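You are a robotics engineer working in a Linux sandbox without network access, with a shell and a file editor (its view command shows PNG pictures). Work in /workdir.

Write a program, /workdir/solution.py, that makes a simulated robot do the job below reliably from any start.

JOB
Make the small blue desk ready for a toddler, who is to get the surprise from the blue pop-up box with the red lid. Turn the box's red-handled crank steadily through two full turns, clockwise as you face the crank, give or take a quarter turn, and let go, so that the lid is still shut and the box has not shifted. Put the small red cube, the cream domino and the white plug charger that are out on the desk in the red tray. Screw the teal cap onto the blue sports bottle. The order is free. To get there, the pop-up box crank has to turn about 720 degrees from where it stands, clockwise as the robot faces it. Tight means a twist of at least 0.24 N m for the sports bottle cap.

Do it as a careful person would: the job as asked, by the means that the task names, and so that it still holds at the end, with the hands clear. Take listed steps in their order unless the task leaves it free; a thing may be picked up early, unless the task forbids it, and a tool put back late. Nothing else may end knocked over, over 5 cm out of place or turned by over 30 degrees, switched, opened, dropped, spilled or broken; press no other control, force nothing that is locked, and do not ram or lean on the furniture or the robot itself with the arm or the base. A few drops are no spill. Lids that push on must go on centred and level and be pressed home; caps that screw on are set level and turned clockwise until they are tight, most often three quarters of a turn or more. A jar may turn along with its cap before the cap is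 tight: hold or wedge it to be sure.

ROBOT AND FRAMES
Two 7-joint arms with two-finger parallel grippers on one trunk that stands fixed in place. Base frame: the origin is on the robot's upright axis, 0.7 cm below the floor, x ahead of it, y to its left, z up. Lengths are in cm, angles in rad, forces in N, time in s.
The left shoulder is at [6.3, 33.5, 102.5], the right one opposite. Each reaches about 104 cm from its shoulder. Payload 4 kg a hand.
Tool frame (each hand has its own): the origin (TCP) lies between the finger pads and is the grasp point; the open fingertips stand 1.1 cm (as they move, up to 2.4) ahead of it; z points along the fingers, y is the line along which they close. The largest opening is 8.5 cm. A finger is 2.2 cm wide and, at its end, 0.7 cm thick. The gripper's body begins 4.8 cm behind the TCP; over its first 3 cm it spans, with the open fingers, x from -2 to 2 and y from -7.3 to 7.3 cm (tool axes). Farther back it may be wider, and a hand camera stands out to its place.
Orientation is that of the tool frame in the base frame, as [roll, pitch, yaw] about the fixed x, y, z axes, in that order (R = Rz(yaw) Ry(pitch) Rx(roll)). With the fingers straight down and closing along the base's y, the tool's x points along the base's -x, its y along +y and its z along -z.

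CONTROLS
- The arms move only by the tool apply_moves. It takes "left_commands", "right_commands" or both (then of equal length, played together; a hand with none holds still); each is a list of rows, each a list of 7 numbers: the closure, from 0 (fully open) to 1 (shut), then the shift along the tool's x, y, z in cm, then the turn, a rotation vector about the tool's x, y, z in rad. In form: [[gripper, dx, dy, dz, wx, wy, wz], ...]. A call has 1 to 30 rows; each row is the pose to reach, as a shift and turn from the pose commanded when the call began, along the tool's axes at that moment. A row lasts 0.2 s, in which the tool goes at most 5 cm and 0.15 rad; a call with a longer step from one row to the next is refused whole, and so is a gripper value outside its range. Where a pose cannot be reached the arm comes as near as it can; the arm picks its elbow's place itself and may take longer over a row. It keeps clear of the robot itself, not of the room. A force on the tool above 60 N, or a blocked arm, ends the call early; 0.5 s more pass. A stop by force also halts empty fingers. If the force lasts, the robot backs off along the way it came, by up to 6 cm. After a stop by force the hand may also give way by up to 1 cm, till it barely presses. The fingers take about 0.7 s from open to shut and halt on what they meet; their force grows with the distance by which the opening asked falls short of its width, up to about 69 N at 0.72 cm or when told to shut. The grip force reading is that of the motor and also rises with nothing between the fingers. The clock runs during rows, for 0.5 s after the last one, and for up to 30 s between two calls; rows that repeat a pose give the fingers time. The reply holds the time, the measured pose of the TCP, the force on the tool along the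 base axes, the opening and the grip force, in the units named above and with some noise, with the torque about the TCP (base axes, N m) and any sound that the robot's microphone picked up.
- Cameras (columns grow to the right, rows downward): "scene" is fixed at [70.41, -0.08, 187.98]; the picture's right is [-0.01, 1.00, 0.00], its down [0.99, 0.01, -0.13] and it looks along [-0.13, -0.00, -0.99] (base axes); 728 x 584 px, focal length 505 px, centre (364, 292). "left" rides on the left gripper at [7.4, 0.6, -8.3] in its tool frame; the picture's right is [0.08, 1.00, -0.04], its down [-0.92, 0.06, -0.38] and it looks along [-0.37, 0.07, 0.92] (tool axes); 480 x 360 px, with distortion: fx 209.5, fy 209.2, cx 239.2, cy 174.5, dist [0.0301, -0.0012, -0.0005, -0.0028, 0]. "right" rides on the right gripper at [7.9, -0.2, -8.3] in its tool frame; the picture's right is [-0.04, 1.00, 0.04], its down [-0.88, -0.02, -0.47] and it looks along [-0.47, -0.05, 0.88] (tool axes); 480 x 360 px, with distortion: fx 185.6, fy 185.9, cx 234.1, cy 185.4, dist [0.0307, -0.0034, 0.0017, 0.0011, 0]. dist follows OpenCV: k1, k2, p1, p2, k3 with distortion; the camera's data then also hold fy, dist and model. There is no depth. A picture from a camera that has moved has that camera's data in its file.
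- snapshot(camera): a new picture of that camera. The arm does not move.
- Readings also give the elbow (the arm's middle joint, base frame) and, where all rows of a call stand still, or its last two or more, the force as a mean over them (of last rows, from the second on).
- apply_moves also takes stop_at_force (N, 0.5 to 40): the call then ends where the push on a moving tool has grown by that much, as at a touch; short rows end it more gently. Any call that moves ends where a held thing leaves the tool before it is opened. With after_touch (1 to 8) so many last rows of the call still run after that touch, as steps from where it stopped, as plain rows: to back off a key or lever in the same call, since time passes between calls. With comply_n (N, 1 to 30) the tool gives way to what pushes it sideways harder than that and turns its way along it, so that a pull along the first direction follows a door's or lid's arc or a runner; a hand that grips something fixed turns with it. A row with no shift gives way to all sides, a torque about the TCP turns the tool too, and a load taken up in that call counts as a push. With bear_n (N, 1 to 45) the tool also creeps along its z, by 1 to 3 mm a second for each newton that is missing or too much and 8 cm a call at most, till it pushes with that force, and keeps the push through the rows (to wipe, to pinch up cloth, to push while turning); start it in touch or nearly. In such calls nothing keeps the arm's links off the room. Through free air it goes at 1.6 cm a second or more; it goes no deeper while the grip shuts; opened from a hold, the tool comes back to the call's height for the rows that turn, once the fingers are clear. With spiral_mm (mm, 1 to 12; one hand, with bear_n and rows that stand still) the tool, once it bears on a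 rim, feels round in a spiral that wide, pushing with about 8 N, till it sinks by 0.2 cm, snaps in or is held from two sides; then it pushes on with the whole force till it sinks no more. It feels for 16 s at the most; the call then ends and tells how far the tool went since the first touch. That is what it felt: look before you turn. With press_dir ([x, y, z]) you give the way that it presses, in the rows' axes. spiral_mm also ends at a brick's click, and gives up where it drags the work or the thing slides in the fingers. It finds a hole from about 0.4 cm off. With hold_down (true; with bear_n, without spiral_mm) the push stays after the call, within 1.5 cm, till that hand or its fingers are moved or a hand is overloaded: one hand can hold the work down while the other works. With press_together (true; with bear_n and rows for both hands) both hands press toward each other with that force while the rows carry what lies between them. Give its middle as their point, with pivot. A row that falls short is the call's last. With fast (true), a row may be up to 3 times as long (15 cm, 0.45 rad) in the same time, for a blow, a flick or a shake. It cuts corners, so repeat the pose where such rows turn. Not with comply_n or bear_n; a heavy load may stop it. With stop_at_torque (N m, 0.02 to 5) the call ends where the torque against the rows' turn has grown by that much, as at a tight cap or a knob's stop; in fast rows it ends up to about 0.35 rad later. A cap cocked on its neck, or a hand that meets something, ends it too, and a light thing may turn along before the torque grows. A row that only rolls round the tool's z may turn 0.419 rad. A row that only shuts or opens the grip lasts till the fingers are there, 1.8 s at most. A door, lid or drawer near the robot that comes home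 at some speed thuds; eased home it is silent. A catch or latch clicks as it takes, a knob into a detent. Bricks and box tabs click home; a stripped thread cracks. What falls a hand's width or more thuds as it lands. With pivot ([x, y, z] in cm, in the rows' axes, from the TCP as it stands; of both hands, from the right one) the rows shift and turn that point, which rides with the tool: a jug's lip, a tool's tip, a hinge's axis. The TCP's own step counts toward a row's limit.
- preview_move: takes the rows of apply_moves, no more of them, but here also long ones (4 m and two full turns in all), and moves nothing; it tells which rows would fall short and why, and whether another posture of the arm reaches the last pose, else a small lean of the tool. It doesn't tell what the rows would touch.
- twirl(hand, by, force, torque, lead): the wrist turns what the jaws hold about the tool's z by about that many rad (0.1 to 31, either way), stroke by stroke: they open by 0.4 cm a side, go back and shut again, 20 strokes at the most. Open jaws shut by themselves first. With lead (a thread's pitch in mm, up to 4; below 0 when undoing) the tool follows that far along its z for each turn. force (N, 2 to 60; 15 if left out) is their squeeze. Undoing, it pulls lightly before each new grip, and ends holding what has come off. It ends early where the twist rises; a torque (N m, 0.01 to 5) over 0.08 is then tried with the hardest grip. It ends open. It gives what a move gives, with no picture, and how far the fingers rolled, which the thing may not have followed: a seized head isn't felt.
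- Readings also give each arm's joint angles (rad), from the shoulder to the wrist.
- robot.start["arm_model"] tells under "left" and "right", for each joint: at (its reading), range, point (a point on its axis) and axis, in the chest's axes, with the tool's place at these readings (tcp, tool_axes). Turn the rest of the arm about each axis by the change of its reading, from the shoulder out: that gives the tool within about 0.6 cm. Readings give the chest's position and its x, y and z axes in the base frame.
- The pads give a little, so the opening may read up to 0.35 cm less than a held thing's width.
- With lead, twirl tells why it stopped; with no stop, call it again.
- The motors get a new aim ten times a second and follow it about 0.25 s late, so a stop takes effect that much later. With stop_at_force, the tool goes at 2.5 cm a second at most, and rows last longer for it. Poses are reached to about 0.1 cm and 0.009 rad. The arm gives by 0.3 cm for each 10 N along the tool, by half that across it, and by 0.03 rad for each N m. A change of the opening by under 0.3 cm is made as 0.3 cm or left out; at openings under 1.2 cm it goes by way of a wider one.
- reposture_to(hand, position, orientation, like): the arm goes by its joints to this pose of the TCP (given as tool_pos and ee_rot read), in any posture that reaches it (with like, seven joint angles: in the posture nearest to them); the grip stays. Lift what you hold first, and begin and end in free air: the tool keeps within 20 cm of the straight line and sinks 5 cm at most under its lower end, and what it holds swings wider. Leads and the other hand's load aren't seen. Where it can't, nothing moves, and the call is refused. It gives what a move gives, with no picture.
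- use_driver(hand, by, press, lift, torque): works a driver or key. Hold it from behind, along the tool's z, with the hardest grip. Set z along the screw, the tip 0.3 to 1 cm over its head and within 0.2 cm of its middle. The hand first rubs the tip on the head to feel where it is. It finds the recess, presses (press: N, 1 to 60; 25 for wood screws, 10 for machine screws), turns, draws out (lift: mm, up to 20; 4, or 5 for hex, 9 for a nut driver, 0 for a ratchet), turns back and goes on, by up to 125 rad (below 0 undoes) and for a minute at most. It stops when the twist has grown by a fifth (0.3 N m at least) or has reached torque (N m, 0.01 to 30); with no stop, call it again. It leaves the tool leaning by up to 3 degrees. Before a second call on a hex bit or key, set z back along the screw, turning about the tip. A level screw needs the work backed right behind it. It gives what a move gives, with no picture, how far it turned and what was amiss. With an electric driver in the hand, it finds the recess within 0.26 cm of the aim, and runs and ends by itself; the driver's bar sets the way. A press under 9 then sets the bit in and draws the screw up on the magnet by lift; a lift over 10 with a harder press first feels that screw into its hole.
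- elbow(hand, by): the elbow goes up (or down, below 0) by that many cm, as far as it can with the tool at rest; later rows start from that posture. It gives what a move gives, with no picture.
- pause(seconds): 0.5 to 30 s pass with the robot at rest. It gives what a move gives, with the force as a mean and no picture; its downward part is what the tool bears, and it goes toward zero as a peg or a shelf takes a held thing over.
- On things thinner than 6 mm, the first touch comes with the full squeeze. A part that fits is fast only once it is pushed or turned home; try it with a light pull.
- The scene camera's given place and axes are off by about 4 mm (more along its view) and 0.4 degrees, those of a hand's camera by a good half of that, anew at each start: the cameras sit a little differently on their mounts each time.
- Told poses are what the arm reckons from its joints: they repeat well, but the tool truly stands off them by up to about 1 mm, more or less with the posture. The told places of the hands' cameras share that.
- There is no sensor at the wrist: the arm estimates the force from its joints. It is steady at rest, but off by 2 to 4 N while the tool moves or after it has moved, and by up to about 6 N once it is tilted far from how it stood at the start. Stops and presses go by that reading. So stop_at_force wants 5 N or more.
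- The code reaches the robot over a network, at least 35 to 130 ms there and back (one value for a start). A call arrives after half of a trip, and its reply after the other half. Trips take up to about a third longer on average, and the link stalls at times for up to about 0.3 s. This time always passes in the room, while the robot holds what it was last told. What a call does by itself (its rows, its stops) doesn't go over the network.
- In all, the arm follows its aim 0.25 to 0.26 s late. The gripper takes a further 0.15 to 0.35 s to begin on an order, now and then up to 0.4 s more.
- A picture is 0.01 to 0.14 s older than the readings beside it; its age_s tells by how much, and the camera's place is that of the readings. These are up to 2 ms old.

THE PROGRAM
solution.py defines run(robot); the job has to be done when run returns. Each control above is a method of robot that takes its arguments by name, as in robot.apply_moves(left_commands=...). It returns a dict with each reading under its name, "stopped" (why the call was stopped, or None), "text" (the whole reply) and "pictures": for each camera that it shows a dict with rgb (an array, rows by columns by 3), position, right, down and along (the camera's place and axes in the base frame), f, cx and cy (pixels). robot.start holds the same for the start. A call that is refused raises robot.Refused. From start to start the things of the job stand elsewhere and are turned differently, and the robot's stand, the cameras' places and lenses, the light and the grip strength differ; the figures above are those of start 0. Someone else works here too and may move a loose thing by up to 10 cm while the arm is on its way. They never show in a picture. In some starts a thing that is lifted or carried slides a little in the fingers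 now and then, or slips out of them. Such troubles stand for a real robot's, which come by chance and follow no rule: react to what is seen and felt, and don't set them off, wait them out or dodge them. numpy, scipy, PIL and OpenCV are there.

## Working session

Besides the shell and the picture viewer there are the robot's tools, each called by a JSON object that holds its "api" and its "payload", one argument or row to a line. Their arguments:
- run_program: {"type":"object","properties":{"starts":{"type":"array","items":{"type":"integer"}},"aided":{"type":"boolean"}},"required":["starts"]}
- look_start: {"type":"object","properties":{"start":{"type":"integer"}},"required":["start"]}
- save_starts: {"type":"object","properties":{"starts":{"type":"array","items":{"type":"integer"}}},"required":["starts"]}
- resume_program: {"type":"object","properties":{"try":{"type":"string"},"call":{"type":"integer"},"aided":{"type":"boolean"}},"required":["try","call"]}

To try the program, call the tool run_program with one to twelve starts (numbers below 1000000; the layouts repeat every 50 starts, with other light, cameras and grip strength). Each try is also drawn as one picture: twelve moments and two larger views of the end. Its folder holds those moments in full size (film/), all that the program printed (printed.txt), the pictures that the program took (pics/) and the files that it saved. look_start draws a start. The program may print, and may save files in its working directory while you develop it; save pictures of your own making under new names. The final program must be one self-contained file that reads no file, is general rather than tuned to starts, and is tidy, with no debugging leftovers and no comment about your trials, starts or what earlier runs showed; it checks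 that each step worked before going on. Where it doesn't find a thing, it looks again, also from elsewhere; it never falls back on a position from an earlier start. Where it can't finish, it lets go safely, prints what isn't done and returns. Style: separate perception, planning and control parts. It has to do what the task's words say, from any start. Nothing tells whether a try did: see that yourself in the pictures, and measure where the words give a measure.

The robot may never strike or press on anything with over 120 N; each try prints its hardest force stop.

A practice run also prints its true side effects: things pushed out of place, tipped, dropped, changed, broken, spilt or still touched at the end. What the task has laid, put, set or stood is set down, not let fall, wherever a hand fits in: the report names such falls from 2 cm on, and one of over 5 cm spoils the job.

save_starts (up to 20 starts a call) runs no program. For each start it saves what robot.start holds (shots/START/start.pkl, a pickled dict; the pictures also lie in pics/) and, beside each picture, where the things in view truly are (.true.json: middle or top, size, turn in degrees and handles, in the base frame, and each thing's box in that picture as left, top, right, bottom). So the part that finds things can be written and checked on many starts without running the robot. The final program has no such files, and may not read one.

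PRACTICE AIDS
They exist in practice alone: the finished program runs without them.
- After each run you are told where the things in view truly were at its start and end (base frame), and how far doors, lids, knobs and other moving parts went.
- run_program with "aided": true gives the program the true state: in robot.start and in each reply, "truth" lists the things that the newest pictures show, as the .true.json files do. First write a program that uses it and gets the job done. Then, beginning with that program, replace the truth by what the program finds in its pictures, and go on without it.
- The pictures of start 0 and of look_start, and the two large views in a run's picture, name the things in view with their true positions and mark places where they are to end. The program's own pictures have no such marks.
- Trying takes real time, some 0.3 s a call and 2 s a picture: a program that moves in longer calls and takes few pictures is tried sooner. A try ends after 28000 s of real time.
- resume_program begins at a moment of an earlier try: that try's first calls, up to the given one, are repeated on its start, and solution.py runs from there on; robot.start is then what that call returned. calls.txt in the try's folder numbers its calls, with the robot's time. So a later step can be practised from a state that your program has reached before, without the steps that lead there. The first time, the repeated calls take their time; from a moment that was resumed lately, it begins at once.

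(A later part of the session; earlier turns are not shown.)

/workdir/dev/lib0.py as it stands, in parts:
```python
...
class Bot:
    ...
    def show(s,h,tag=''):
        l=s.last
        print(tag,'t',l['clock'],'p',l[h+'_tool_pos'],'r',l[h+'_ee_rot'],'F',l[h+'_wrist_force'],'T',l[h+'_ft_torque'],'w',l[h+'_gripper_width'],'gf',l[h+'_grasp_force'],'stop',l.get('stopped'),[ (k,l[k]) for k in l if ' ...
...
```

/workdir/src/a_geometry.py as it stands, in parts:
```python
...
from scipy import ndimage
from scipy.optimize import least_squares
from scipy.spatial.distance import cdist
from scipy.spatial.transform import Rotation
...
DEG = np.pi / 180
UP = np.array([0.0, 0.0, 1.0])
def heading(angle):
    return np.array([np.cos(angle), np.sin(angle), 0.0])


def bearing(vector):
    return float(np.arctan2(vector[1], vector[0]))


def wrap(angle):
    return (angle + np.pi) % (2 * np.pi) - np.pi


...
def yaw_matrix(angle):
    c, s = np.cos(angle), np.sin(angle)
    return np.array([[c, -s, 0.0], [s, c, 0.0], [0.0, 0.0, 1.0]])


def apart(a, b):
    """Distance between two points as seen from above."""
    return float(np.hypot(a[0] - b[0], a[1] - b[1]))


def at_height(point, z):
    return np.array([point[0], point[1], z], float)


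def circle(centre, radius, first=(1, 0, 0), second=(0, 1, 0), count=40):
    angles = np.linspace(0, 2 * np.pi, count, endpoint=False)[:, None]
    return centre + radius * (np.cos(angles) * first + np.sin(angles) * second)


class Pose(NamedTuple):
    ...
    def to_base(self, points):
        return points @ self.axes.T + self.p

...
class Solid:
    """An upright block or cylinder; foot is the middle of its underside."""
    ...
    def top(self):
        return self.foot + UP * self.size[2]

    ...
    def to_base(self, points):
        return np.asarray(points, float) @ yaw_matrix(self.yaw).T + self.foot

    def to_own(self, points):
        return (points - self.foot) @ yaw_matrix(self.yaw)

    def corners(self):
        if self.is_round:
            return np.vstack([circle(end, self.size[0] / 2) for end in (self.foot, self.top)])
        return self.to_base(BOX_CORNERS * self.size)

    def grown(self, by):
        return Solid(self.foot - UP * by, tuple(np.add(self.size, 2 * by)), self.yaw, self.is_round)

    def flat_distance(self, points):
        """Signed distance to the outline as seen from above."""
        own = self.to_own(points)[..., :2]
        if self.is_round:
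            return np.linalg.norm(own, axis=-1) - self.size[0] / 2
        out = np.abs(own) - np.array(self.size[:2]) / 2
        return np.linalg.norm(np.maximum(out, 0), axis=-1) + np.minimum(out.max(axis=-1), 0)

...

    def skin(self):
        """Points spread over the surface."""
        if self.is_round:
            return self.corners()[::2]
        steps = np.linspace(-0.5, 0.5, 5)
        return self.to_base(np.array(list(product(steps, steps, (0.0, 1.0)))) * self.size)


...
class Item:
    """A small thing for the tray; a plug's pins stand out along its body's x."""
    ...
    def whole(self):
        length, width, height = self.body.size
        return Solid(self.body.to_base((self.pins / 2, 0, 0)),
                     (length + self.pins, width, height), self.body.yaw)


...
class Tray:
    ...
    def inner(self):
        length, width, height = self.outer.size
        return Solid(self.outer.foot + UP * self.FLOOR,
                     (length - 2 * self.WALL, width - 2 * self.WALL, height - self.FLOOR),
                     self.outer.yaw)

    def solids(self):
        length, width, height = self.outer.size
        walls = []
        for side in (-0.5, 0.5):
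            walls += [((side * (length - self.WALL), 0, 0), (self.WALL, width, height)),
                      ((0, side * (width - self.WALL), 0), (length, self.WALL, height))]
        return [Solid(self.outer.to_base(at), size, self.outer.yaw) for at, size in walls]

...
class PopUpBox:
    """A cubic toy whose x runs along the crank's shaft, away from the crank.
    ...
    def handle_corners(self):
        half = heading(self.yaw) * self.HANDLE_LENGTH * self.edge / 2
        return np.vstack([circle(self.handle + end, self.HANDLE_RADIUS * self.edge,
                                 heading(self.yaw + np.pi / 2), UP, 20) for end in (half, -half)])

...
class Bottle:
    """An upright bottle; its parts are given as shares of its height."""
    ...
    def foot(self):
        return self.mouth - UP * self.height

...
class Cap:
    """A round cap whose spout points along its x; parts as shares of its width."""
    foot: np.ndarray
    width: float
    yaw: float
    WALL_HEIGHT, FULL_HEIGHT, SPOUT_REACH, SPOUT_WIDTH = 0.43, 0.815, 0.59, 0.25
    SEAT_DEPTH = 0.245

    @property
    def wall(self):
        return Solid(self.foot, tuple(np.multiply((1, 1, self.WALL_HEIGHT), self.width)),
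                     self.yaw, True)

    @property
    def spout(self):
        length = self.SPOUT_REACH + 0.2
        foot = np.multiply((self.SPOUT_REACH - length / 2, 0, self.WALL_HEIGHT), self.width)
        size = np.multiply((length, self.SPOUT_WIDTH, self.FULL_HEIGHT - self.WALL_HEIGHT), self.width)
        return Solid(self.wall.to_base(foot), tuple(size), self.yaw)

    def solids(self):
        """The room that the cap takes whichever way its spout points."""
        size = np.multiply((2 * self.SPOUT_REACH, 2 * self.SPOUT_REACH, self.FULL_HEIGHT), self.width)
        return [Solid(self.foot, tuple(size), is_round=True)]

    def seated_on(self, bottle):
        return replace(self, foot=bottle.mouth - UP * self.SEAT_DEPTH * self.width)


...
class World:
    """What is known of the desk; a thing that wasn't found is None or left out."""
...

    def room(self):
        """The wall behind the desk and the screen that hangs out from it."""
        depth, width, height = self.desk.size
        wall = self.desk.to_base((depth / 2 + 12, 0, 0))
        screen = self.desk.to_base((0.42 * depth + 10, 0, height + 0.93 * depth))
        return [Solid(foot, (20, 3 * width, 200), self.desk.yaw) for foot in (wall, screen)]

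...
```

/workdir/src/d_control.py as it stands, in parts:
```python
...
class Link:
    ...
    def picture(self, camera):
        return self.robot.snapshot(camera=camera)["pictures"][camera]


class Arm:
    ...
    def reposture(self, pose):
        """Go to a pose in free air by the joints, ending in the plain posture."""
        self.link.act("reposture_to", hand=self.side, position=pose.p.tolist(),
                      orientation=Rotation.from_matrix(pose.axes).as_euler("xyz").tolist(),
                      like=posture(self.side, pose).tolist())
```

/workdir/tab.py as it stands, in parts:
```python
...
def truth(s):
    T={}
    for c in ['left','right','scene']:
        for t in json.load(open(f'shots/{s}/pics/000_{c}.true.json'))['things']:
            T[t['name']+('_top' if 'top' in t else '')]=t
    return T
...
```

View /workdir/v/a.png

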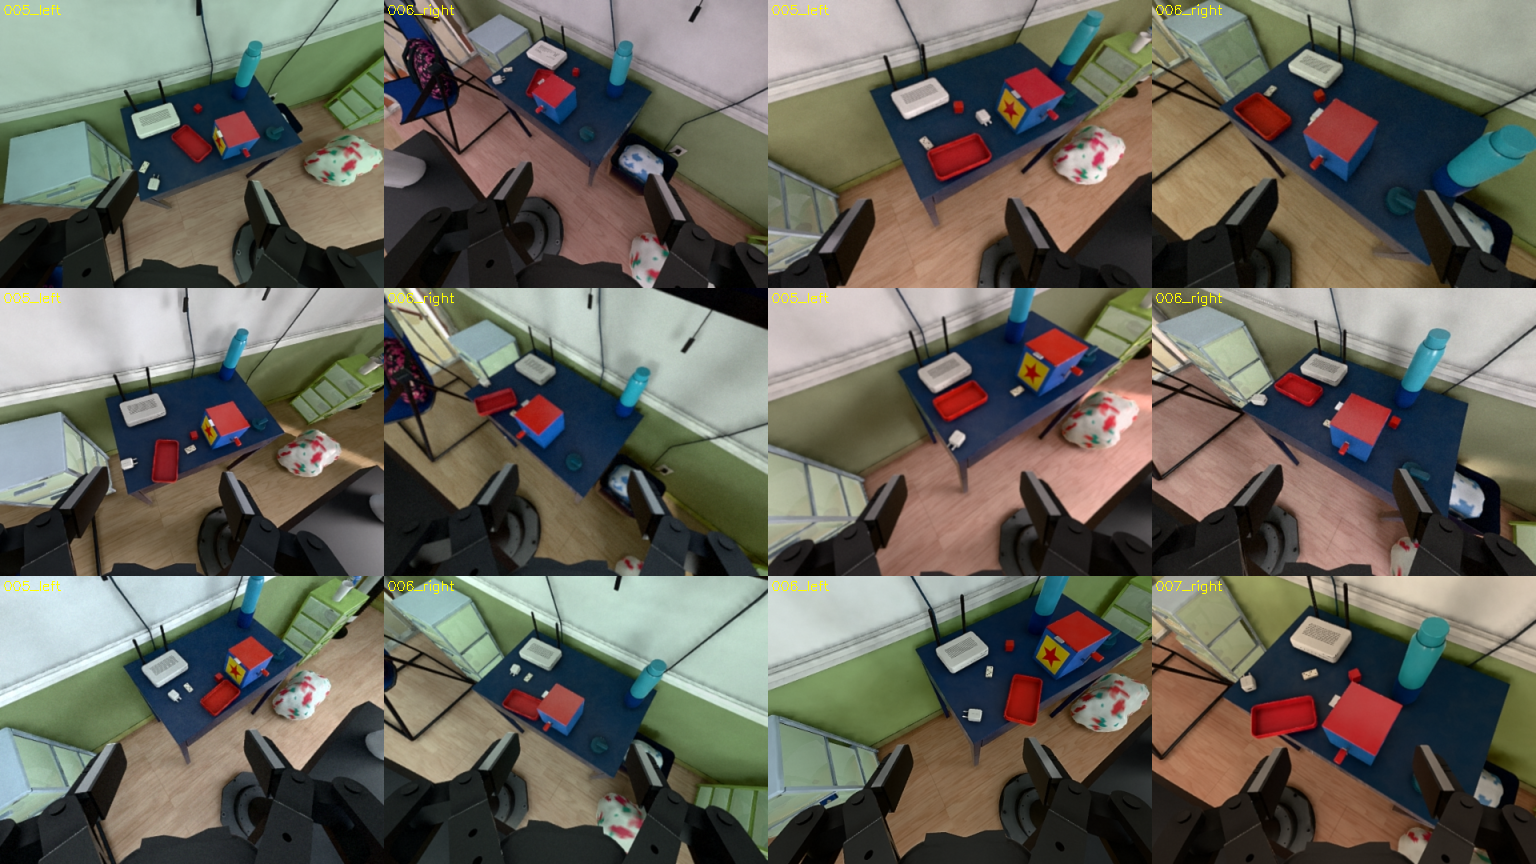

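```bash
cd /workdir; python3 - <<'E'
s=open('src/a_geometry.py').read()
s=s.replace('''    def skin(self):''','''    def hides(self, points, eye):
        """Which of the points lie behind this solid as seen from eye."""
        block = replace(self, yaw=bearing(eye - self.foot)) if self.is_round else self
        start = block.to_own(points) - UP * self.size[2] / 2
        way = block.to_own(eye) - UP * self.size[2] / 2 - start + 1e-9
        a, b = ((side * np.array(self.size) - start) / way for side in (-0.5, 0.5))
        enter, leave = np.minimum(a, b).max(axis=-1), np.maximum(a, b).min(axis=-1)
        return np.maximum(enter, 0) < np.minimum(leave, 1)

    def skin(self):''')
open('src/a_geometry.py','w').write(s)
E
cat > src/b_perception.py <<'E'
# =============================================================================
# Perception: finding the things in the pictures
# =============================================================================

CELL = 0.25
ITEM_NAMES = ("charger", "domino", "cube")
# Sizes of the small things as shares of the pop-up box's edge: first guesses for the fits.
ITEM_SHAPES = {"charger": (0.33, 0.27, 0.18), "domino": (0.36, 0.18, 0.06), "cube": (0.227, 0.227, 0.227)}
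ITEM_COLOURS = {"charger": "white", "domino": "white", "cube": "red"}
PIN_LENGTH = 0.14


class View:
    """A picture with its camera; robot_parts are the Balls that may block its sight."""

    def __init__(self, picture, robot_parts=None):
        self.eye = np.asarray(picture["position"], float)
        self.axes = np.array([picture["right"], picture["down"], picture["along"]], float)
        self.focal = np.array([picture["f"], picture.get("fy", picture["f"])])
        self.centre = np.array([picture["cx"], picture["cy"]]) - 0.5
        self.lens = np.asarray(picture.get("dist", np.zeros(5)), float)
        self.on_hand = "dist" in picture
        self.rgb = cv2.GaussianBlur(np.asarray(picture["rgb"], np.float32), (0, 0), 0.7)
        self.desk_outline = None
        self.clear = np.ones(self.rgb.shape[:2], np.uint8)
        self._masks, self._shades = {}, {}
        if robot_parts is not None:
            self._blank_out(robot_parts)

    def _blank_out(self, balls):
        for centre, radius in zip(*balls):
            ray = centre - self.eye
            if ray @ self.axes[2] > radius + 1:
                first = np.cross(ray, self.axes[0])
                second = np.cross(ray, first)
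                rim = circle(centre, radius + 0.15, first / np.linalg.norm(first),
                             second / np.linalg.norm(second), 10)
                self.paint(self.clear, rim, 0)

    def project(self, points):
        local = (points - self.eye) @ self.axes.T
        depth = np.maximum(local[..., 2], 0.5)
        x, y = local[..., 0] / depth, local[..., 1] / depth
        k1, k2, p1, p2, k3 = self.lens
        r2 = np.minimum(x * x + y * y, 3.0)
        radial = 1 + r2 * (k1 + r2 * (k2 + r2 * k3))
        u, v = np.clip(x, -2, 2), np.clip(y, -2, 2)
        bent = np.stack([x * radial + 2 * p1 * u * v + p2 * (r2 + 2 * u * u),
                         y * radial + 2 * p2 * u * v + p1 * (r2 + 2 * v * v)], axis=-1)
        return bent * self.focal + self.centre

    def on_level(self, pixel, z):
        """The point at height z that a pixel near the picture's middle shows."""
        ray = np.append((pixel - self.centre) / self.focal, 1) @ self.axes
        return self.eye + ray * (z - self.eye[2]) / ray[2]

    def paint(self, image, points, value=1):
        """Fill the outline of a convex body."""
        hull = cv2.convexHull(np.round(self.project(points) * 8).astype(np.int32))
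        return cv2.fillConvexPoly(image, hull, value, shift=3)

    def silhouette(self, points):
        return self.paint(np.zeros_like(self.clear), points).astype(bool)

    @staticmethod
    def sample(image, pixels):
        """Values between pixels; zero outside the picture."""
        return ndimage.map_coordinates(image, [pixels[..., 1], pixels[..., 0]], np.float32, order=1)

    def sees(self, points, hiders=()):
        seen = self.sample(self.clear, self.project(points)) > 0.99
        for solid in hiders:
            seen &= ~solid.hides(points, self.eye)
        return seen

    def doubt(self, point):
        """By how many pixels the camera's mounting may shift the picture of a point."""
        place, angle = (0.15, 0.2 * DEG) if self.on_hand else (0.35, 0.35 * DEG)
        return self.focal[0] * np.hypot(place / np.linalg.norm(point - self.eye), angle)

    @cached_property
    def _desk_pixels(self):
        region = self.silhouette(self.desk_outline) & (self.clear > 0)
        return self.rgb[region] if region.sum() > 200 else self.rgb.reshape(-1, 3)

    def shade(self, colour):
        """A picture that is high on things of that colour and drops at their outline."""
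        if colour not in self._shades:
            r, g, b = cv2.split(self.rgb)
            if colour == "red":
                shade = (r - g) / (r + g + b + 15)
            elif colour == "white":
                shade = np.sqrt(np.minimum(r, g) / 160)
            elif colour == "cyan":
                shade = (np.minimum(g, b + 15) - r) / 90
            else:
                pixels = self._desk_pixels
                bluish = pixels[pixels[:, 2] >= np.minimum(pixels[:, 0] + 10, pixels[:, 2].max())]
                desk = np.median(bluish, axis=0)
                hue = (desk[1] - desk[0]) / max(desk[2] - desk[0], 1)
                shade = 4 * (np.minimum(g, b + 10) - r - hue * np.abs(b - r)) / (b + 15)
                shade = cv2.GaussianBlur(shade, (0, 0), 0.8)
            self._shades[colour] = shade
        return self._shades[colour]

    def mask(self, colour):
        """Where the picture has that colour, as zeros and ones."""
        if colour not in self._masks:
            r, g, b = cv2.split(self.rgb)
            if colour == "red":
                mask = r > 1.7 * np.maximum(g, b) + 10
            elif colour == "blue":
                mask = (b > 1.25 * r + 8) & (b > g) & (g > r + 3) & (g > 0.3 * b)
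            elif colour == "cyan":
                mask = (np.minimum(g, b) > 1.25 * r + 25) & (g > 0.66 * b) & (g > 70)
            elif colour == "white":
                dark, bright = np.percentile(self._desk_pixels.min(axis=1), (50, 99.8))
                least = self.rgb.min(axis=2)
                mask = (least > dark + max(0.45 * (bright - dark), 40)) & (least > 0.55 * self.rgb.max(axis=2))
            else:
                mask = (self.shade("teal") > 0.35) & (b > 1.3 * r)
            self._masks[colour] = mask.astype(np.float32)
        return self._masks[colour]


# --- Tools: patches of colour on a level, and outline fitting -----------------

def level_grid(area, z, cell=CELL):
    """Points at height z that cover a solid's outline."""
    u, v = (np.arange(-side / 2, side / 2, cell) for side in area.size[:2])
    own = np.stack(np.meshgrid(u, v, [z - area.foot[2]], indexing="ij"), axis=-1)[:, :, 0]
    return area.to_base(own)


def coloured(views, colour, points, hiders=()):
    """Which points have that colour in every view that sees them, and how many views do."""
    agreed, count = np.ones(points.shape[:-1], bool), np.zeros(points.shape[:-1], int)
    for view in views:
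        seen = view.sees(points, hiders)
        agreed &= ~seen | (view.sample(view.mask(colour), view.project(points)) > 0.3)
        count += seen
    return agreed & (count > 0), count


def patches(mask, grid, least_area):
    """Connected patches of a mask over a level grid as (area, flat Solid), largest first."""
    cell = np.linalg.norm(grid[0, 1] - grid[0, 0])
    mask = ndimage.binary_fill_holes(ndimage.binary_closing(mask, iterations=2))
    labels, count = ndimage.label(ndimage.binary_opening(mask))
    found = []
    for label in range(1, count + 1):
        points = grid[labels == label]
        if len(points) * cell ** 2 >= least_area:
            centre, sides, angle = cv2.minAreaRect(points[:, :2].astype(np.float32))
            yaw = angle * DEG + (np.pi / 2 if sides[0] < sides[1] else 0)
            found.append((len(points) * cell ** 2,
                          Solid(at_height(centre, points[0, 2]), (max(sides), min(sides), 0), yaw)))
    return sorted(found, key=lambda each: -each[0])


class Edges(NamedTuple):
    """Places on a model's outline, each between two of its points, and the edge found there."""
    first: np.ndarray
    second: np.ndarray
    share: np.ndarray
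    normal: np.ndarray
    found: np.ndarray
    strength: np.ndarray

    def misfit(self, pixels):
        at = pixels[self.first] + self.share * (pixels[self.second] - pixels[self.first])
        return ((at - self.found) * self.normal).sum(axis=1)


def find_edges(view, shade, points, pixels, reach, hiders, others):
    """Search across the outline of a convex body for where the shade drops."""
    hull = cv2.convexHull(pixels.astype(np.float32), returnPoints=False).ravel()
    sides = pixels[np.roll(hull, -1)] - pixels[hull]
    lengths = np.linalg.norm(sides, axis=1) + 1e-9
    ends = np.cumsum(lengths)
    along = np.arange(0.5, ends[-1], max(1.5, ends[-1] / 240))
    side = np.searchsorted(ends, along)
    first, second = hull[side], np.roll(hull, -1)[side]
    share = (1 - (ends[side] - along) / lengths[side])[:, None]
    normal = sides[side][:, ::-1] * (1, -1) / lengths[side][:, None]
    at = pixels[first] + share * sides[side]
    usable = view.sees(points[first] + share * (points[second] - points[first]), hiders)
    for other in others:
        usable &= np.array([cv2.pointPolygonTest(other, tuple(p), True) < -1.5 for p in at.tolist()], bool)
    steps = np.arange(-reach - 2.5, reach + 2.6, 0.25)
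    lines = at[:, None] + steps[:, None] * normal[:, None]
    drop = -ndimage.gaussian_filter1d(view.sample(shade, lines), 2.5, axis=1, order=1, mode="nearest") * 4
    drop *= ndimage.minimum_filter1d(view.sample(view.clear, lines), 17, axis=1) > 0.99
    peaks = (drop == ndimage.maximum_filter1d(drop, 5, axis=1)) & (np.abs(steps) <= reach)
    best = np.argmax(drop * peaks * (1 - 0.5 * (steps / reach) ** 2), axis=1)
    rows = np.arange(len(best))
    edges = Edges(first, second, share, normal, lines[rows, best], (drop * peaks)[rows, best])
    return Edges(*(each[usable] for each in edges))


def fit_outline(views, colour, model, guess, spread, reach, hiders=()):
    """Fit a model of convex parts to the outlines that the views show.

    model maps the parameters to one array of points for each part; spread tells
    how far each may lie from its guess; reach is the first search width in cm.
    Each view may shift as far as its mounting is in doubt. Returns the
    parameters, the share of the visible outline that lies on an edge, and the shifts.
    """
    guess, count = np.asarray(guess, float), len(guess)
    middle = model(guess)[0].mean(axis=0)
    scale = np.r_[spread, np.repeat([view.doubt(middle) for view in views], 2)]
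    unknown, support = np.zeros(len(scale)), 0.0

    def outlines(values):
        parts = model(guess + (values * scale)[:count])
        shifts = (values * scale)[count:].reshape(-1, 2)
        return [(view, points, view.project(points) + shift)
                for view, shift in zip(views, shifts) for points in parts]

    for shrink in (1, 1, 0.5, 0.25, 0, 0):
        shown, edges, slack = outlines(unknown), [], []
        for view, points, pixels in shown:
            width = max(2.5, shrink * reach * view.focal[0] / np.linalg.norm(middle - view.eye))
            others = [cv2.convexHull(each.astype(np.float32)) for owner, _, each in shown
                      if owner is view and each is not pixels]
            edges.append(find_edges(view, view.shade(colour), points, pixels, width, hiders, others))
            slack.append(np.full(len(edges[-1].first), 0.3 * width))
        strength, slack = np.concatenate([each.strength for each in edges]), np.concatenate(slack)
        if (strength > 0.03).sum() < 8:
            return guess, 0.0, np.zeros((len(views), 2))

        def misfit(values):
            return np.concatenate([each.misfit(pixels) for each, (_, _, pixels) in zip(edges, outlines(values))])

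        error = misfit(unknown)
        slope = np.stack([(misfit(unknown + 0.01 * unit) - error) / 0.01 for unit in np.eye(len(scale))], axis=1)
        step = np.zeros(len(scale))
        for _ in range(5):
            weight = 0.5 * np.clip(strength / 0.1 - 0.2, 0, 1) / (1 + ((error + slope @ step) / slack) ** 2)
            step = -np.linalg.solve(slope.T * weight @ slope + np.eye(len(scale)), slope.T * weight @ error + unknown)
        unknown = unknown + step
        support = np.mean((np.abs(error + slope @ step) < 1.5) & (strength > 0.04))
    return guess + (unknown * scale)[:count], float(support), (unknown * scale)[count:].reshape(-1, 2)


# --- The pop-up box and the desk ---------------------------------------------

def rough_desk_middle(scene):
    """About where the desk stands, from the blue in the scene picture."""
    blue = ndimage.binary_opening(scene.mask("blue") > 0, iterations=3)
    if not blue.any():
        return scene.on_level(scene.centre, 72.0)
    return scene.on_level(np.argwhere(blue).mean(axis=0)[::-1], 72.0)


def fit_box(views, box, spread, reach):
    """The box with its lid and handle fitted to the views, the fit's support and the views' shifts."""
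    def make(v):
        return PopUpBox(v[:3], *v[3:])

    values, support, shifts = fit_outline(
        views, "red", lambda v: [make(v).lid.corners(), make(v).handle_corners()],
        [*box.lid_top, box.edge, box.yaw, box.crank], spread, reach)
    return make(values), support, shifts


def find_crank(views, box):
    """The crank's angle, or None if its handle isn't to be seen."""
    angles, scores = np.arange(-180, 180, 4) * DEG, []
    for angle in angles:
        turned = replace(box, crank=angle)
        points = np.vstack([turned.handle + (turned.handle_corners() - turned.handle) * k for k in (0.4, 0.9)])
        scores.append(np.mean([view.sees(points, [box.body.grown(0.3)])
                               * (view.sample(view.mask("red"), view.project(points)) - 0.4)
                               * np.clip(view.sample(view.shade("red"), view.project(points)), 0.25, 0.5)
                               for view in views]))
    return angles[np.argmax(scores)] if max(scores) > 0.03 else None


def find_box(views):
    """The lid is the widest red patch on which all views agree, at whatever height that is."""
    area = Solid(np.array([65.0, rough_desk_middle(views[0])[1], 0.0]), (70, 100, 0))
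    best = (0.0,)
    for z in np.arange(68.0, 104.0, 0.75):
        grid = level_grid(area, z, 0.6)
        red, count = coloured(views, "red", grid)
        room = ndimage.distance_transform_edt(red & (count > 1)) * 0.6
        width = np.sort(room, axis=None)[-60:].mean()
        if width > best[0]:
            best = (width, grid[np.unravel_index(room.argmax(), room.shape)], room.max())
    if best[0] < 3:
        return None
    _, middle, half = best
    grid = level_grid(Solid(middle, (3.2 * half, 3.2 * half, 0)), middle[2])
    lid = patches(coloured(views, "red", grid)[0], grid, 1)[0][1]
    box = PopUpBox(lid.foot, lid.size[1] / PopUpBox.LID_WIDTH, wrap(4 * lid.yaw) / 4)
    box.crank = find_crank(views, box) or 0.0
    box, support, shifts = fit_box(views, box, (1, 1, 1.5, 0.7, 0.1, 0.3), 1.2)
    for view, shift in zip(views, shifts):
        view.centre = view.centre + shift
    return box if support > 0.5 else None


def find_desk(views, box):
    """The blue top on which the box stands."""
    grid = level_grid(Solid(box.body.foot, (130, 170, 0), box.yaw), box.body.foot[2], 0.5)
    votes = [view.sample(view.mask("blue"), view.project(grid)) > 0.5 for view in views]
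    blue = (np.sum(votes, axis=0) >= 2) & (votes[0] | ~views[0].sees(grid))
    labels, _ = ndimage.label(ndimage.binary_opening(blue, iterations=2))
    areas = np.bincount(labels.ravel())[1:]
    points = grid[labels == areas.argmax() + 1]
    yaws = box.yaw + np.arange(-30, 31) * DEG
    bounds = [np.percentile(points @ yaw_matrix(yaw), (0.4, 99.6), axis=0) for yaw in yaws]
    best = int(np.argmin([np.prod((high - low)[:2]) for low, high in bounds]))
    (low, high), yaw = bounds[best], yaws[best]
    return Solid(at_height(yaw_matrix(yaw) @ (low + high) / 2, 0), (*(high - low)[:2] + 1, high[2]), yaw)


# --- The bottle and its cap --------------------------------------------------

def fit_bottle(views, bottle, spread, reach, hiders=()):
    """The bottle fitted to the views, or None; spread is for its foot and its height."""
    def make(v):
        return Bottle(v[:3] + UP * v[3], v[3])

    def model(v):
        neck, body = make(v).neck, make(v).body
        return [neck.corners(), np.vstack([body.corners(), circle(neck.foot, 0.53 * neck.size[0])])]

    values, support, _ = fit_outline(views, "cyan", model, [*bottle.foot, bottle.height], spread, reach, hiders)
    return make(values) if support > 0.45 else None


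def find_bottle(views, world):
    edge, hiders = world.box.edge, [world.box.body.grown(0.5)]
    grid = level_grid(world.desk, world.level, 0.5)
    cyan = np.ones(grid.shape[:2], bool)
    for height in (0.85, 1.1, 1.35):
        agreed, count = coloured(views, "cyan", grid + UP * height * edge, hiders)
        cyan &= agreed & (count > 1)
    for _, patch in patches(cyan, grid, 5)[:2]:
        bottle = fit_bottle(views, Bottle(patch.foot + UP * 1.9 * edge, 1.9 * edge), (2, 2, 0.2, 1.5), 1.8, hiders)
        if bottle is not None:
            return bottle
    return None


def fit_cap(views, cap, spread, reach, hiders=()):
    """The cap fitted to the views, or None; spread is for its foot, width and yaw."""
    def make(v):
        return Cap(v[:3], *v[3:])

    values, support, _ = fit_outline(views, "teal", lambda v: [make(v).wall.corners(), make(v).spout_corners()],
                                     [*cap.foot, cap.width, cap.yaw], spread, reach, hiders)
    return make(values) if support > 0.4 else None


def spout_direction(views, cap):
    """The yaw at which the spout's outline lies best on edges in the pictures."""
    yaws = np.arange(0, 360, 5) * DEG
    scores = np.zeros(len(yaws))
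    for view in views:
        green = np.log(view.rgb[..., 1] + 10)
        slopes = [ndimage.gaussian_filter(green, 0.8, order=order) for order in ((0, 1), (1, 0))]
        for index, yaw in enumerate(yaws):
            hull = cv2.convexHull(view.project(replace(cap, yaw=yaw).spout_corners()).astype(np.float32))[:, 0]
            for a, b in zip(hull, np.roll(hull, -1, axis=0)):
                normal = (b - a)[::-1] * (1, -1)
                lines = (np.linspace(a, b, 12)
                         + np.arange(-1.5, 1.6, 0.75)[:, None, None] * normal / (np.linalg.norm(normal) + 1e-6))
                across = sum(view.sample(slope, lines) * part for slope, part in zip(slopes, normal))
                scores[index] += np.abs((across * view.sample(view.clear, lines)).mean(axis=1)).max()
    return yaws[scores.argmax()]


def tall_things(world):
    solids = world.box.solids() + (world.bottle.solids() if world.bottle else [])
    return [solid.grown(0.4) for solid in solids]


def find_cap(views, world, area):
    """The cap where it stands within an area of the desk, or None."""
    width = Cap.WIDTH_PER_BOTTLE * world.bottle.height if world.bottle else 0.5 * world.box.edge
    grid, hiders = level_grid(area, world.level + 0.3 * width), tall_things(world)
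    for size, patch in patches(coloured(views, "teal", grid, hiders)[0], grid, 0.25 * width ** 2):
        if size < 2 * width ** 2 and patch.size[1] > 0.55 * width:
            cap = Cap(at_height(patch.foot, world.level), width, 0.0)
            for reach in (1.0, 0.4):
                cap.yaw = spout_direction(views, cap)
                cap = fit_cap(views, cap, (1, 1, 0.1, 0.1, 0.05), reach, hiders)
                if cap is None:
                    break
            else:
                return cap
    return None


# --- The tray and the small things -------------------------------------------

def fit_tray(views, world, outer, reach, size_spread):
    def make(v):
        return Solid(at_height(v, world.level), tuple(v[3:]), v[2])

    def model(v):
        rim = make(v)
        rounded = [circle((u * (v[3] / 2 - 1.2), w * (v[4] / 2 - 1.2), z), radius, count=12)
                   for u, w in product((-1, 1), (-1, 1))
                   for z, radius in ((0.3, 0.8), (v[5] - 0.2, 1.2))]
        return [rim.to_base(np.vstack(rounded))]

    values, support, _ = fit_outline(views, "red", model, [*outer.foot[:2], outer.yaw, *outer.size],
                                     (1.5, 1.5, 0.15, 2 * size_spread, size_spread, 0.1), reach, tall_things(world))
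    return Tray(make(values)) if support > 0.55 else None


def find_tray(views, world):
    grid = level_grid(world.desk.grown(7), world.level + 1.5)
    red = coloured(views, "red", grid, tall_things(world))[0]
    for _, patch in patches(red, grid, 50)[:1]:
        length = 1.35 * world.box.edge
        return fit_tray(views, world, replace(patch, size=(length, 0.555 * length, 0.14 * length)), 1.5, 0.5)
    return None


def overlap(views, colour, body, hiders):
    """How well the picture of a block covers just the pixels of that colour around it."""
    both = either = 0
    for view in views:
        if view.sees(body.corners(), hiders).mean() > 0.7:
            mask, inside = view.mask(colour) > 0, view.silhouette(body.corners())
            near = view.silhouette(body.grown(0.8).corners())
            both += (mask & inside).sum()
            either += ((mask & near) | inside).sum()
    return both / max(either, 1)


def fit_block(views, colour, body, hiders, size_spread):
    """The block fitted to the views and how good the fit is, from 0 to 1."""
    def make(v):
        return Solid(at_height(v, body.foot[2]), tuple(np.multiply(body.size, v[3])), v[2])

    values, support, _ = fit_outline(views, colour, lambda v: [make(v).corners()],
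                                     [*body.foot[:2], body.yaw, 1.0], (1, 1, 0.4, size_spread), 0.7, hiders)
    return make(values), support * overlap(views, colour, make(values), hiders)


def pin_evidence(views, body, pins):
    """How much brighter the desk is where a plug's two pins would be than between and beside them."""
    length, width, height = body.size
    evidence = []
    for view in views:
        own = [[(length / 2 + out * pins, across * width, height / 2) for out in (0.5, 0.65, 0.8)]
               for across in np.linspace(-0.6, 0.6, 25)]
        line = view.sample(view.shade("white"), view.project(body.to_base(own))).mean(axis=1)
        evidence.append(min(line[3:12].max(), line[13:22].max()) - max(line[9:16].min(), min(line[0], line[-1])))
    return max(evidence)


def fit_item(views, world, name, patch):
    """A small thing of that name fitted to a patch, on whichever face it lies, with a score."""
    length, width, height = np.multiply(ITEM_SHAPES[name], world.box.edge)
    faces = [((length, width, height), 1.0)]
    if name != "cube":
        faces += [((length, height, width), 0.9), ((width, height, length), 0.85)]
    colour, hiders, fits = ITEM_COLOURS[name], tall_things(world), []
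    for size, likelihood in faces:
        turns = [Solid(patch.foot, size, patch.yaw + turn) for turn in np.arange(0, 180, 15) * DEG]
        start = max(turns, key=lambda body: overlap(views, colour, body, hiders))
        for turn in (0, np.pi / 2) if name == "charger" else (0,):
            body, score = fit_block(views, colour, replace(start, yaw=start.yaw + turn), hiders, 0.03)
            if name == "charger" and size[0] == length:
                pins = PIN_LENGTH * world.box.edge
                for each in (body, replace(body, yaw=body.yaw + np.pi)):
                    bonus = np.clip(pin_evidence(views, each, pins), 0, 0.3)
                    fits.append((likelihood * score * (1 + bonus), Item(name, each, pins)))
            else:
                fits.append((likelihood * score, Item(name, body)))
    return max(fits, key=lambda each: each[0])


def find_items(views, world, area, names):
    """The named small things within an area of the desk. The red cube isn't sought in the red tray."""
    fits = []
    for colour in {ITEM_COLOURS[name] for name in names}:
        grid = level_grid(area, world.level + (1.4 if colour == "red" else 0.7))
        mask = coloured(views, colour, grid, tall_things(world) + [each.grown(0.3) for each in world.clutter[:1]])[0]
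        mask &= world.desk.flat_distance(grid) < 0.5
        if colour == "red" and world.tray is not None:
            mask &= coloured(views, colour, grid, tall_things(world) + [world.tray.outer.grown(0.35)])[0]
        for size, patch in patches(mask, grid, 2.0)[:8]:
            if size > 60 or world.desk.flat_distance(patch.foot) > -0.7:
                continue
            in_tray = world.tray is not None and world.tray.inner.flat_distance(patch.foot) < 0
            patch.foot[2] = world.level + Tray.FLOOR * in_tray
            fits += [fit_item(views, world, name, patch) for name in names if ITEM_COLOURS[name] == colour]
    items = {}
    for score, item in sorted(fits, key=lambda each: -each[0]):
        is_taken = any(apart(item.body.foot, each.body.foot) < 1.8 for each in items.values())
        if score > 0.3 and item.name not in items and not is_taken:
            items[item.name] = item
    return items


def find_router(views, world):
    """The large white thing on the desk and the room that its aerials take at its back."""
    grid = level_grid(world.desk, world.level + 2.5, 0.5)
    for _, patch in patches(coloured(views, "white", grid, tall_things(world))[0], grid, 70)[:1]:
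        body = Solid(at_height(patch.foot, world.level), (*patch.size[:2], 0.33 * world.box.edge), patch.yaw)
        own = world.desk.to_own(body.corners())
        back = world.desk.to_base((own[:, 0].max() + 1, own[:, 1].mean(), world.level))
        return [body, Solid(back, (4, np.ptp(own[:, 1]), 1.45 * world.box.edge), world.desk.yaw)]
    return []


def survey(views, desk=None):
    """All things on the desk from views all round, the scene's first; None without the box."""
    box = find_box(views)
    if box is None:
        return None
    world = World(desk or find_desk(views, box), box)
    for view in views:
        view.desk_outline = world.outline()
    world.bottle = find_bottle(views, world)
    world.clutter = find_router(views, world)
    world.tray = find_tray(views, world)
    world.cap = find_cap(views, world, world.desk)
    world.items = find_items(views, world, world.desk.grown(1), ITEM_NAMES)
    return world


E
python3 - <<'E'
s=open('/workdir/src/a_geometry.py').read()
s=s.replace('''    SEAT_DEPTH = 0.245
''','''    SEAT_DEPTH = 0.245
    WIDTH_PER_BOTTLE = 0.256
''')
s=s.replace('''    def solids(self):
        """The room that the cap''','''    def spout_corners(self):
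        """The spout is a bar that slants up from the middle of the cap."""
        side_view = ((-0.17, 0.56), (-0.12, 0.43), (0.05, 0.43), (self.SPOUT_REACH, 0.63), (0.52, self.FULL_HEIGHT))
        own = [(x, y * self.SPOUT_WIDTH, z) for x, z in side_view for y in (-0.5, 0.5)]
        return self.wall.to_base(np.multiply(own, self.width))

    def solids(self):
        """The room that the cap''')
s=s.replace('''    def room(self):''','''    def outline(self):
        """Points round the edge of the desk's top."""
        return Solid(self.desk.top, (*self.desk.size[:2], 0), self.desk.yaw).skin()

    def room(self):''')
s=s.replace("from scipy.optimize import least_squares\n","")
open('/workdir/src/a_geometry.py','w').write(s)
E
cat > dev/off.py <<'E'
import sys,json,glob,time,os
exec(''.join(open('/workdir/src/'+f).read() for f in sorted(os.listdir('/workdir/src')) if f.endswith('.py')))
np.set_printoptions(precision=2,suppress=True,linewidth=200)
def pic(f):
    c=json.load(open(f[:-3]+'json')); c['rgb']=cv2.imread(f)[...,::-1]; return c
def tcap(t):
    y=t['yaw']*DEG
    return Cap(at_height(np.array(t['centre'])-heading(y)*(t['size'][0]-t['size'][1])/2,t['foot_top_z'][0]),t['size'][1],y)
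NAMES={'cube':'cube block','domino':'domino','charger':'plug charger'}
def f1(*a): return ' '.join('%.1f'%x for x in np.hstack(a))
def errors(w,T):
    o=[]
    L=T.get('pop-up box lid'); C=T.get('pop-up box crank')
    o.append('lev '+f1(w.level-T['domino tray']['foot_top_z'][0])+' desk '+f1(w.desk.size[:2]))
    if C: o.append('hdl '+f1(w.box.handle-C['handles'][0],(w.box.yaw-bearing(C['axis']))/DEG))
    t=T.get('sports bottle')
    if t: o.append('bot '+(f1(w.bottle.mouth-at_height(t['centre'],t['foot_top_z'][1])) if w.bottle else 'NONE'))
    t=T.get('sports bottle cap')
    if t: o.append('cap '+(f1((w.cap.foot-tcap(t).foot)[:2])+' %d'%(wrap(w.cap.yaw-tcap(t).yaw)/DEG) if w.cap else 'NONE'))
    t=T['domino tray']
    o.append('tray '+(f1((w.tray.outer.foot-t['centre'])[:2],w.tray.outer.size[0]-t['size'][0],wrap(2*(w.tray.outer.yaw-t['yaw']*DEG))/2/DEG) if w.tray else 'NONE'))
    for n,k in (('cube',4),('domino',2),('charger',1)):
        t=T.get(NAMES[n]); i=w.items.get(n)
        if t: o.append(n[:3]+' '+(f1((i.whole.foot-t['centre'])[:2],i.whole.size[2]-t['size'][2])+' %d'%(wrap(k*(i.body.yaw-t['yaw']*DEG))/k/DEG) if i else 'NONE'))
    return '|'.join(o)
def draw(v,parts,sc=1,col=(0,255,255),im=None):
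    if im is None: im=cv2.resize(v.rgb[...,::-1].astype(np.uint8),None,fx=sc,fy=sc,interpolation=cv2.INTER_CUBIC)
    for P in parts:
        h=cv2.convexHull((((v.project(P)+.5)*sc-.5)*8).astype(np.int32)); cv2.polylines(im,[h],True,col,1,cv2.LINE_AA,3)
    return im
E
cat > dev/t1.py <<'E'
exec(open('/workdir/dev/off.py').read())
for D in sorted(glob.glob('runs/011_*')):
    V=[View(pic(sorted(glob.glob(D+f'/pics/*{c}.png'))[-1])) for c in ('scene','left','right')]
    t=time.time(); w=survey(V); T=json.load(open(D+'/truth.json'))
    print(D[14:],'%.1fs'%(time.time()-t),errors(w,T) if w else None)
E
python3 dev/t1.py
```

```text
1 2.1s lev -0.3 desk 45.3 50.4|hdl 0.1 0.1 -0.3 0.2|bot 0.2 -0.0 -0.7|tray -0.2 -0.1 0.8 0.5|cub 0.0 0.1 0.2 0|dom NONE|cha NONE
14 2.5s lev 0.3 desk 44.5 75.0|hdl 0.1 0.0 0.1 0.4|bot -0.4 0.1 -0.4|tray -0.1 -0.1 0.4 0.4|cub -0.4 0.1 0.1 -1|dom -0.4 0.0 0.0 0|cha -0.4 0.0 -0.0 0
2 3.1s lev 0.4 desk 49.6 88.6|hdl 0.1 -0.1 0.2 0.2|bot -0.5 0.2 -0.1|cap -0.3 0.1 0|tray -0.5 -0.2 0.5 0.5|cub -0.3 -0.1 0.2 1|dom -0.1 -0.1 0.0 0|cha -0.2 -0.0 -0.0 0
4 2.7s lev -0.4 desk 52.0 88.5|hdl 0.7 -0.3 -0.4 -0.1|bot 0.2 -0.4 -0.9|cap NONE|tray 0.4 -0.2 0.8 0.0|cub 0.7 -0.5 0.1 -2|dom 0.6 -0.0 -0.0 0|cha 0.5 0.0 -0.0 0
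53 3.2s lev -0.1 desk 52.4 73.0|hdl 0.4 0.5 -0.2 -0.1|bot 0.4 -0.0 -0.9|tray 0.4 0.0 0.3 0.3|cub 0.1 0.1 0.1 -3|dom 0.1 0.2 0.1 0|cha 0.0 0.1 0.0 0
56 2.5s lev -0.7 desk 44.5 75.0|hdl 0.6 -2.5 -5.8 -0.2|bot 0.4 -0.1 -1.2|tray 0.1 0.3 0.2 -0.0|cub 0.5 0.3 0.1 0|dom 0.4 0.6 0.0 0|cha 0.2 0.5 0.0 0
60 2.5s lev -0.0 desk 44.0 70.0|hdl 0.1 -0.5 -0.1 -0.3|bot -0.2 -0.3 -0.7|tray -0.8 -0.3 1.0 -0.0|cub -0.4 -0.4 0.3 0|dom -0.3 -0.3 0.0 0|cha -0.4 -0.4 0.1 2
63 0.6s None
65 2.8s lev -0.1 desk 51.0 80.5|hdl 0.4 -0.0 -0.0 -0.2|bot 0.3 -0.2 -0.6|tray -0.0 -0.1 0.6 0.5|cub 0.4 -0.1 0.1 0|dom 0.2 0.2 0.1 0|cha 0.1 0.2 -0.0 0
66 2.6s lev 0.0 desk 44.5 71.0|hdl 0.5 -0.5 0.0 0.2|bot 0.3 -0.3 -0.6|tray 0.0 -0.4 0.4 0.7|cub 0.1 -0.3 0.3 0|dom 0.2 -0.4 0.0 1|cha 0.2 -0.5 0.0 0
68 2.5s lev -0.6 desk 50.0 81.5|hdl 0.3 -0.3 -0.6 0.3|bot 0.2 -0.3 -0.8|cap NONE|tray 0.2 -0.4 0.4 0.5|cub 0.2 -0.2 0.2 3|dom 0.1 -0.1 -0.0 0|cha -0.0 -0.0 -0.1 0
8 0.5s None
```

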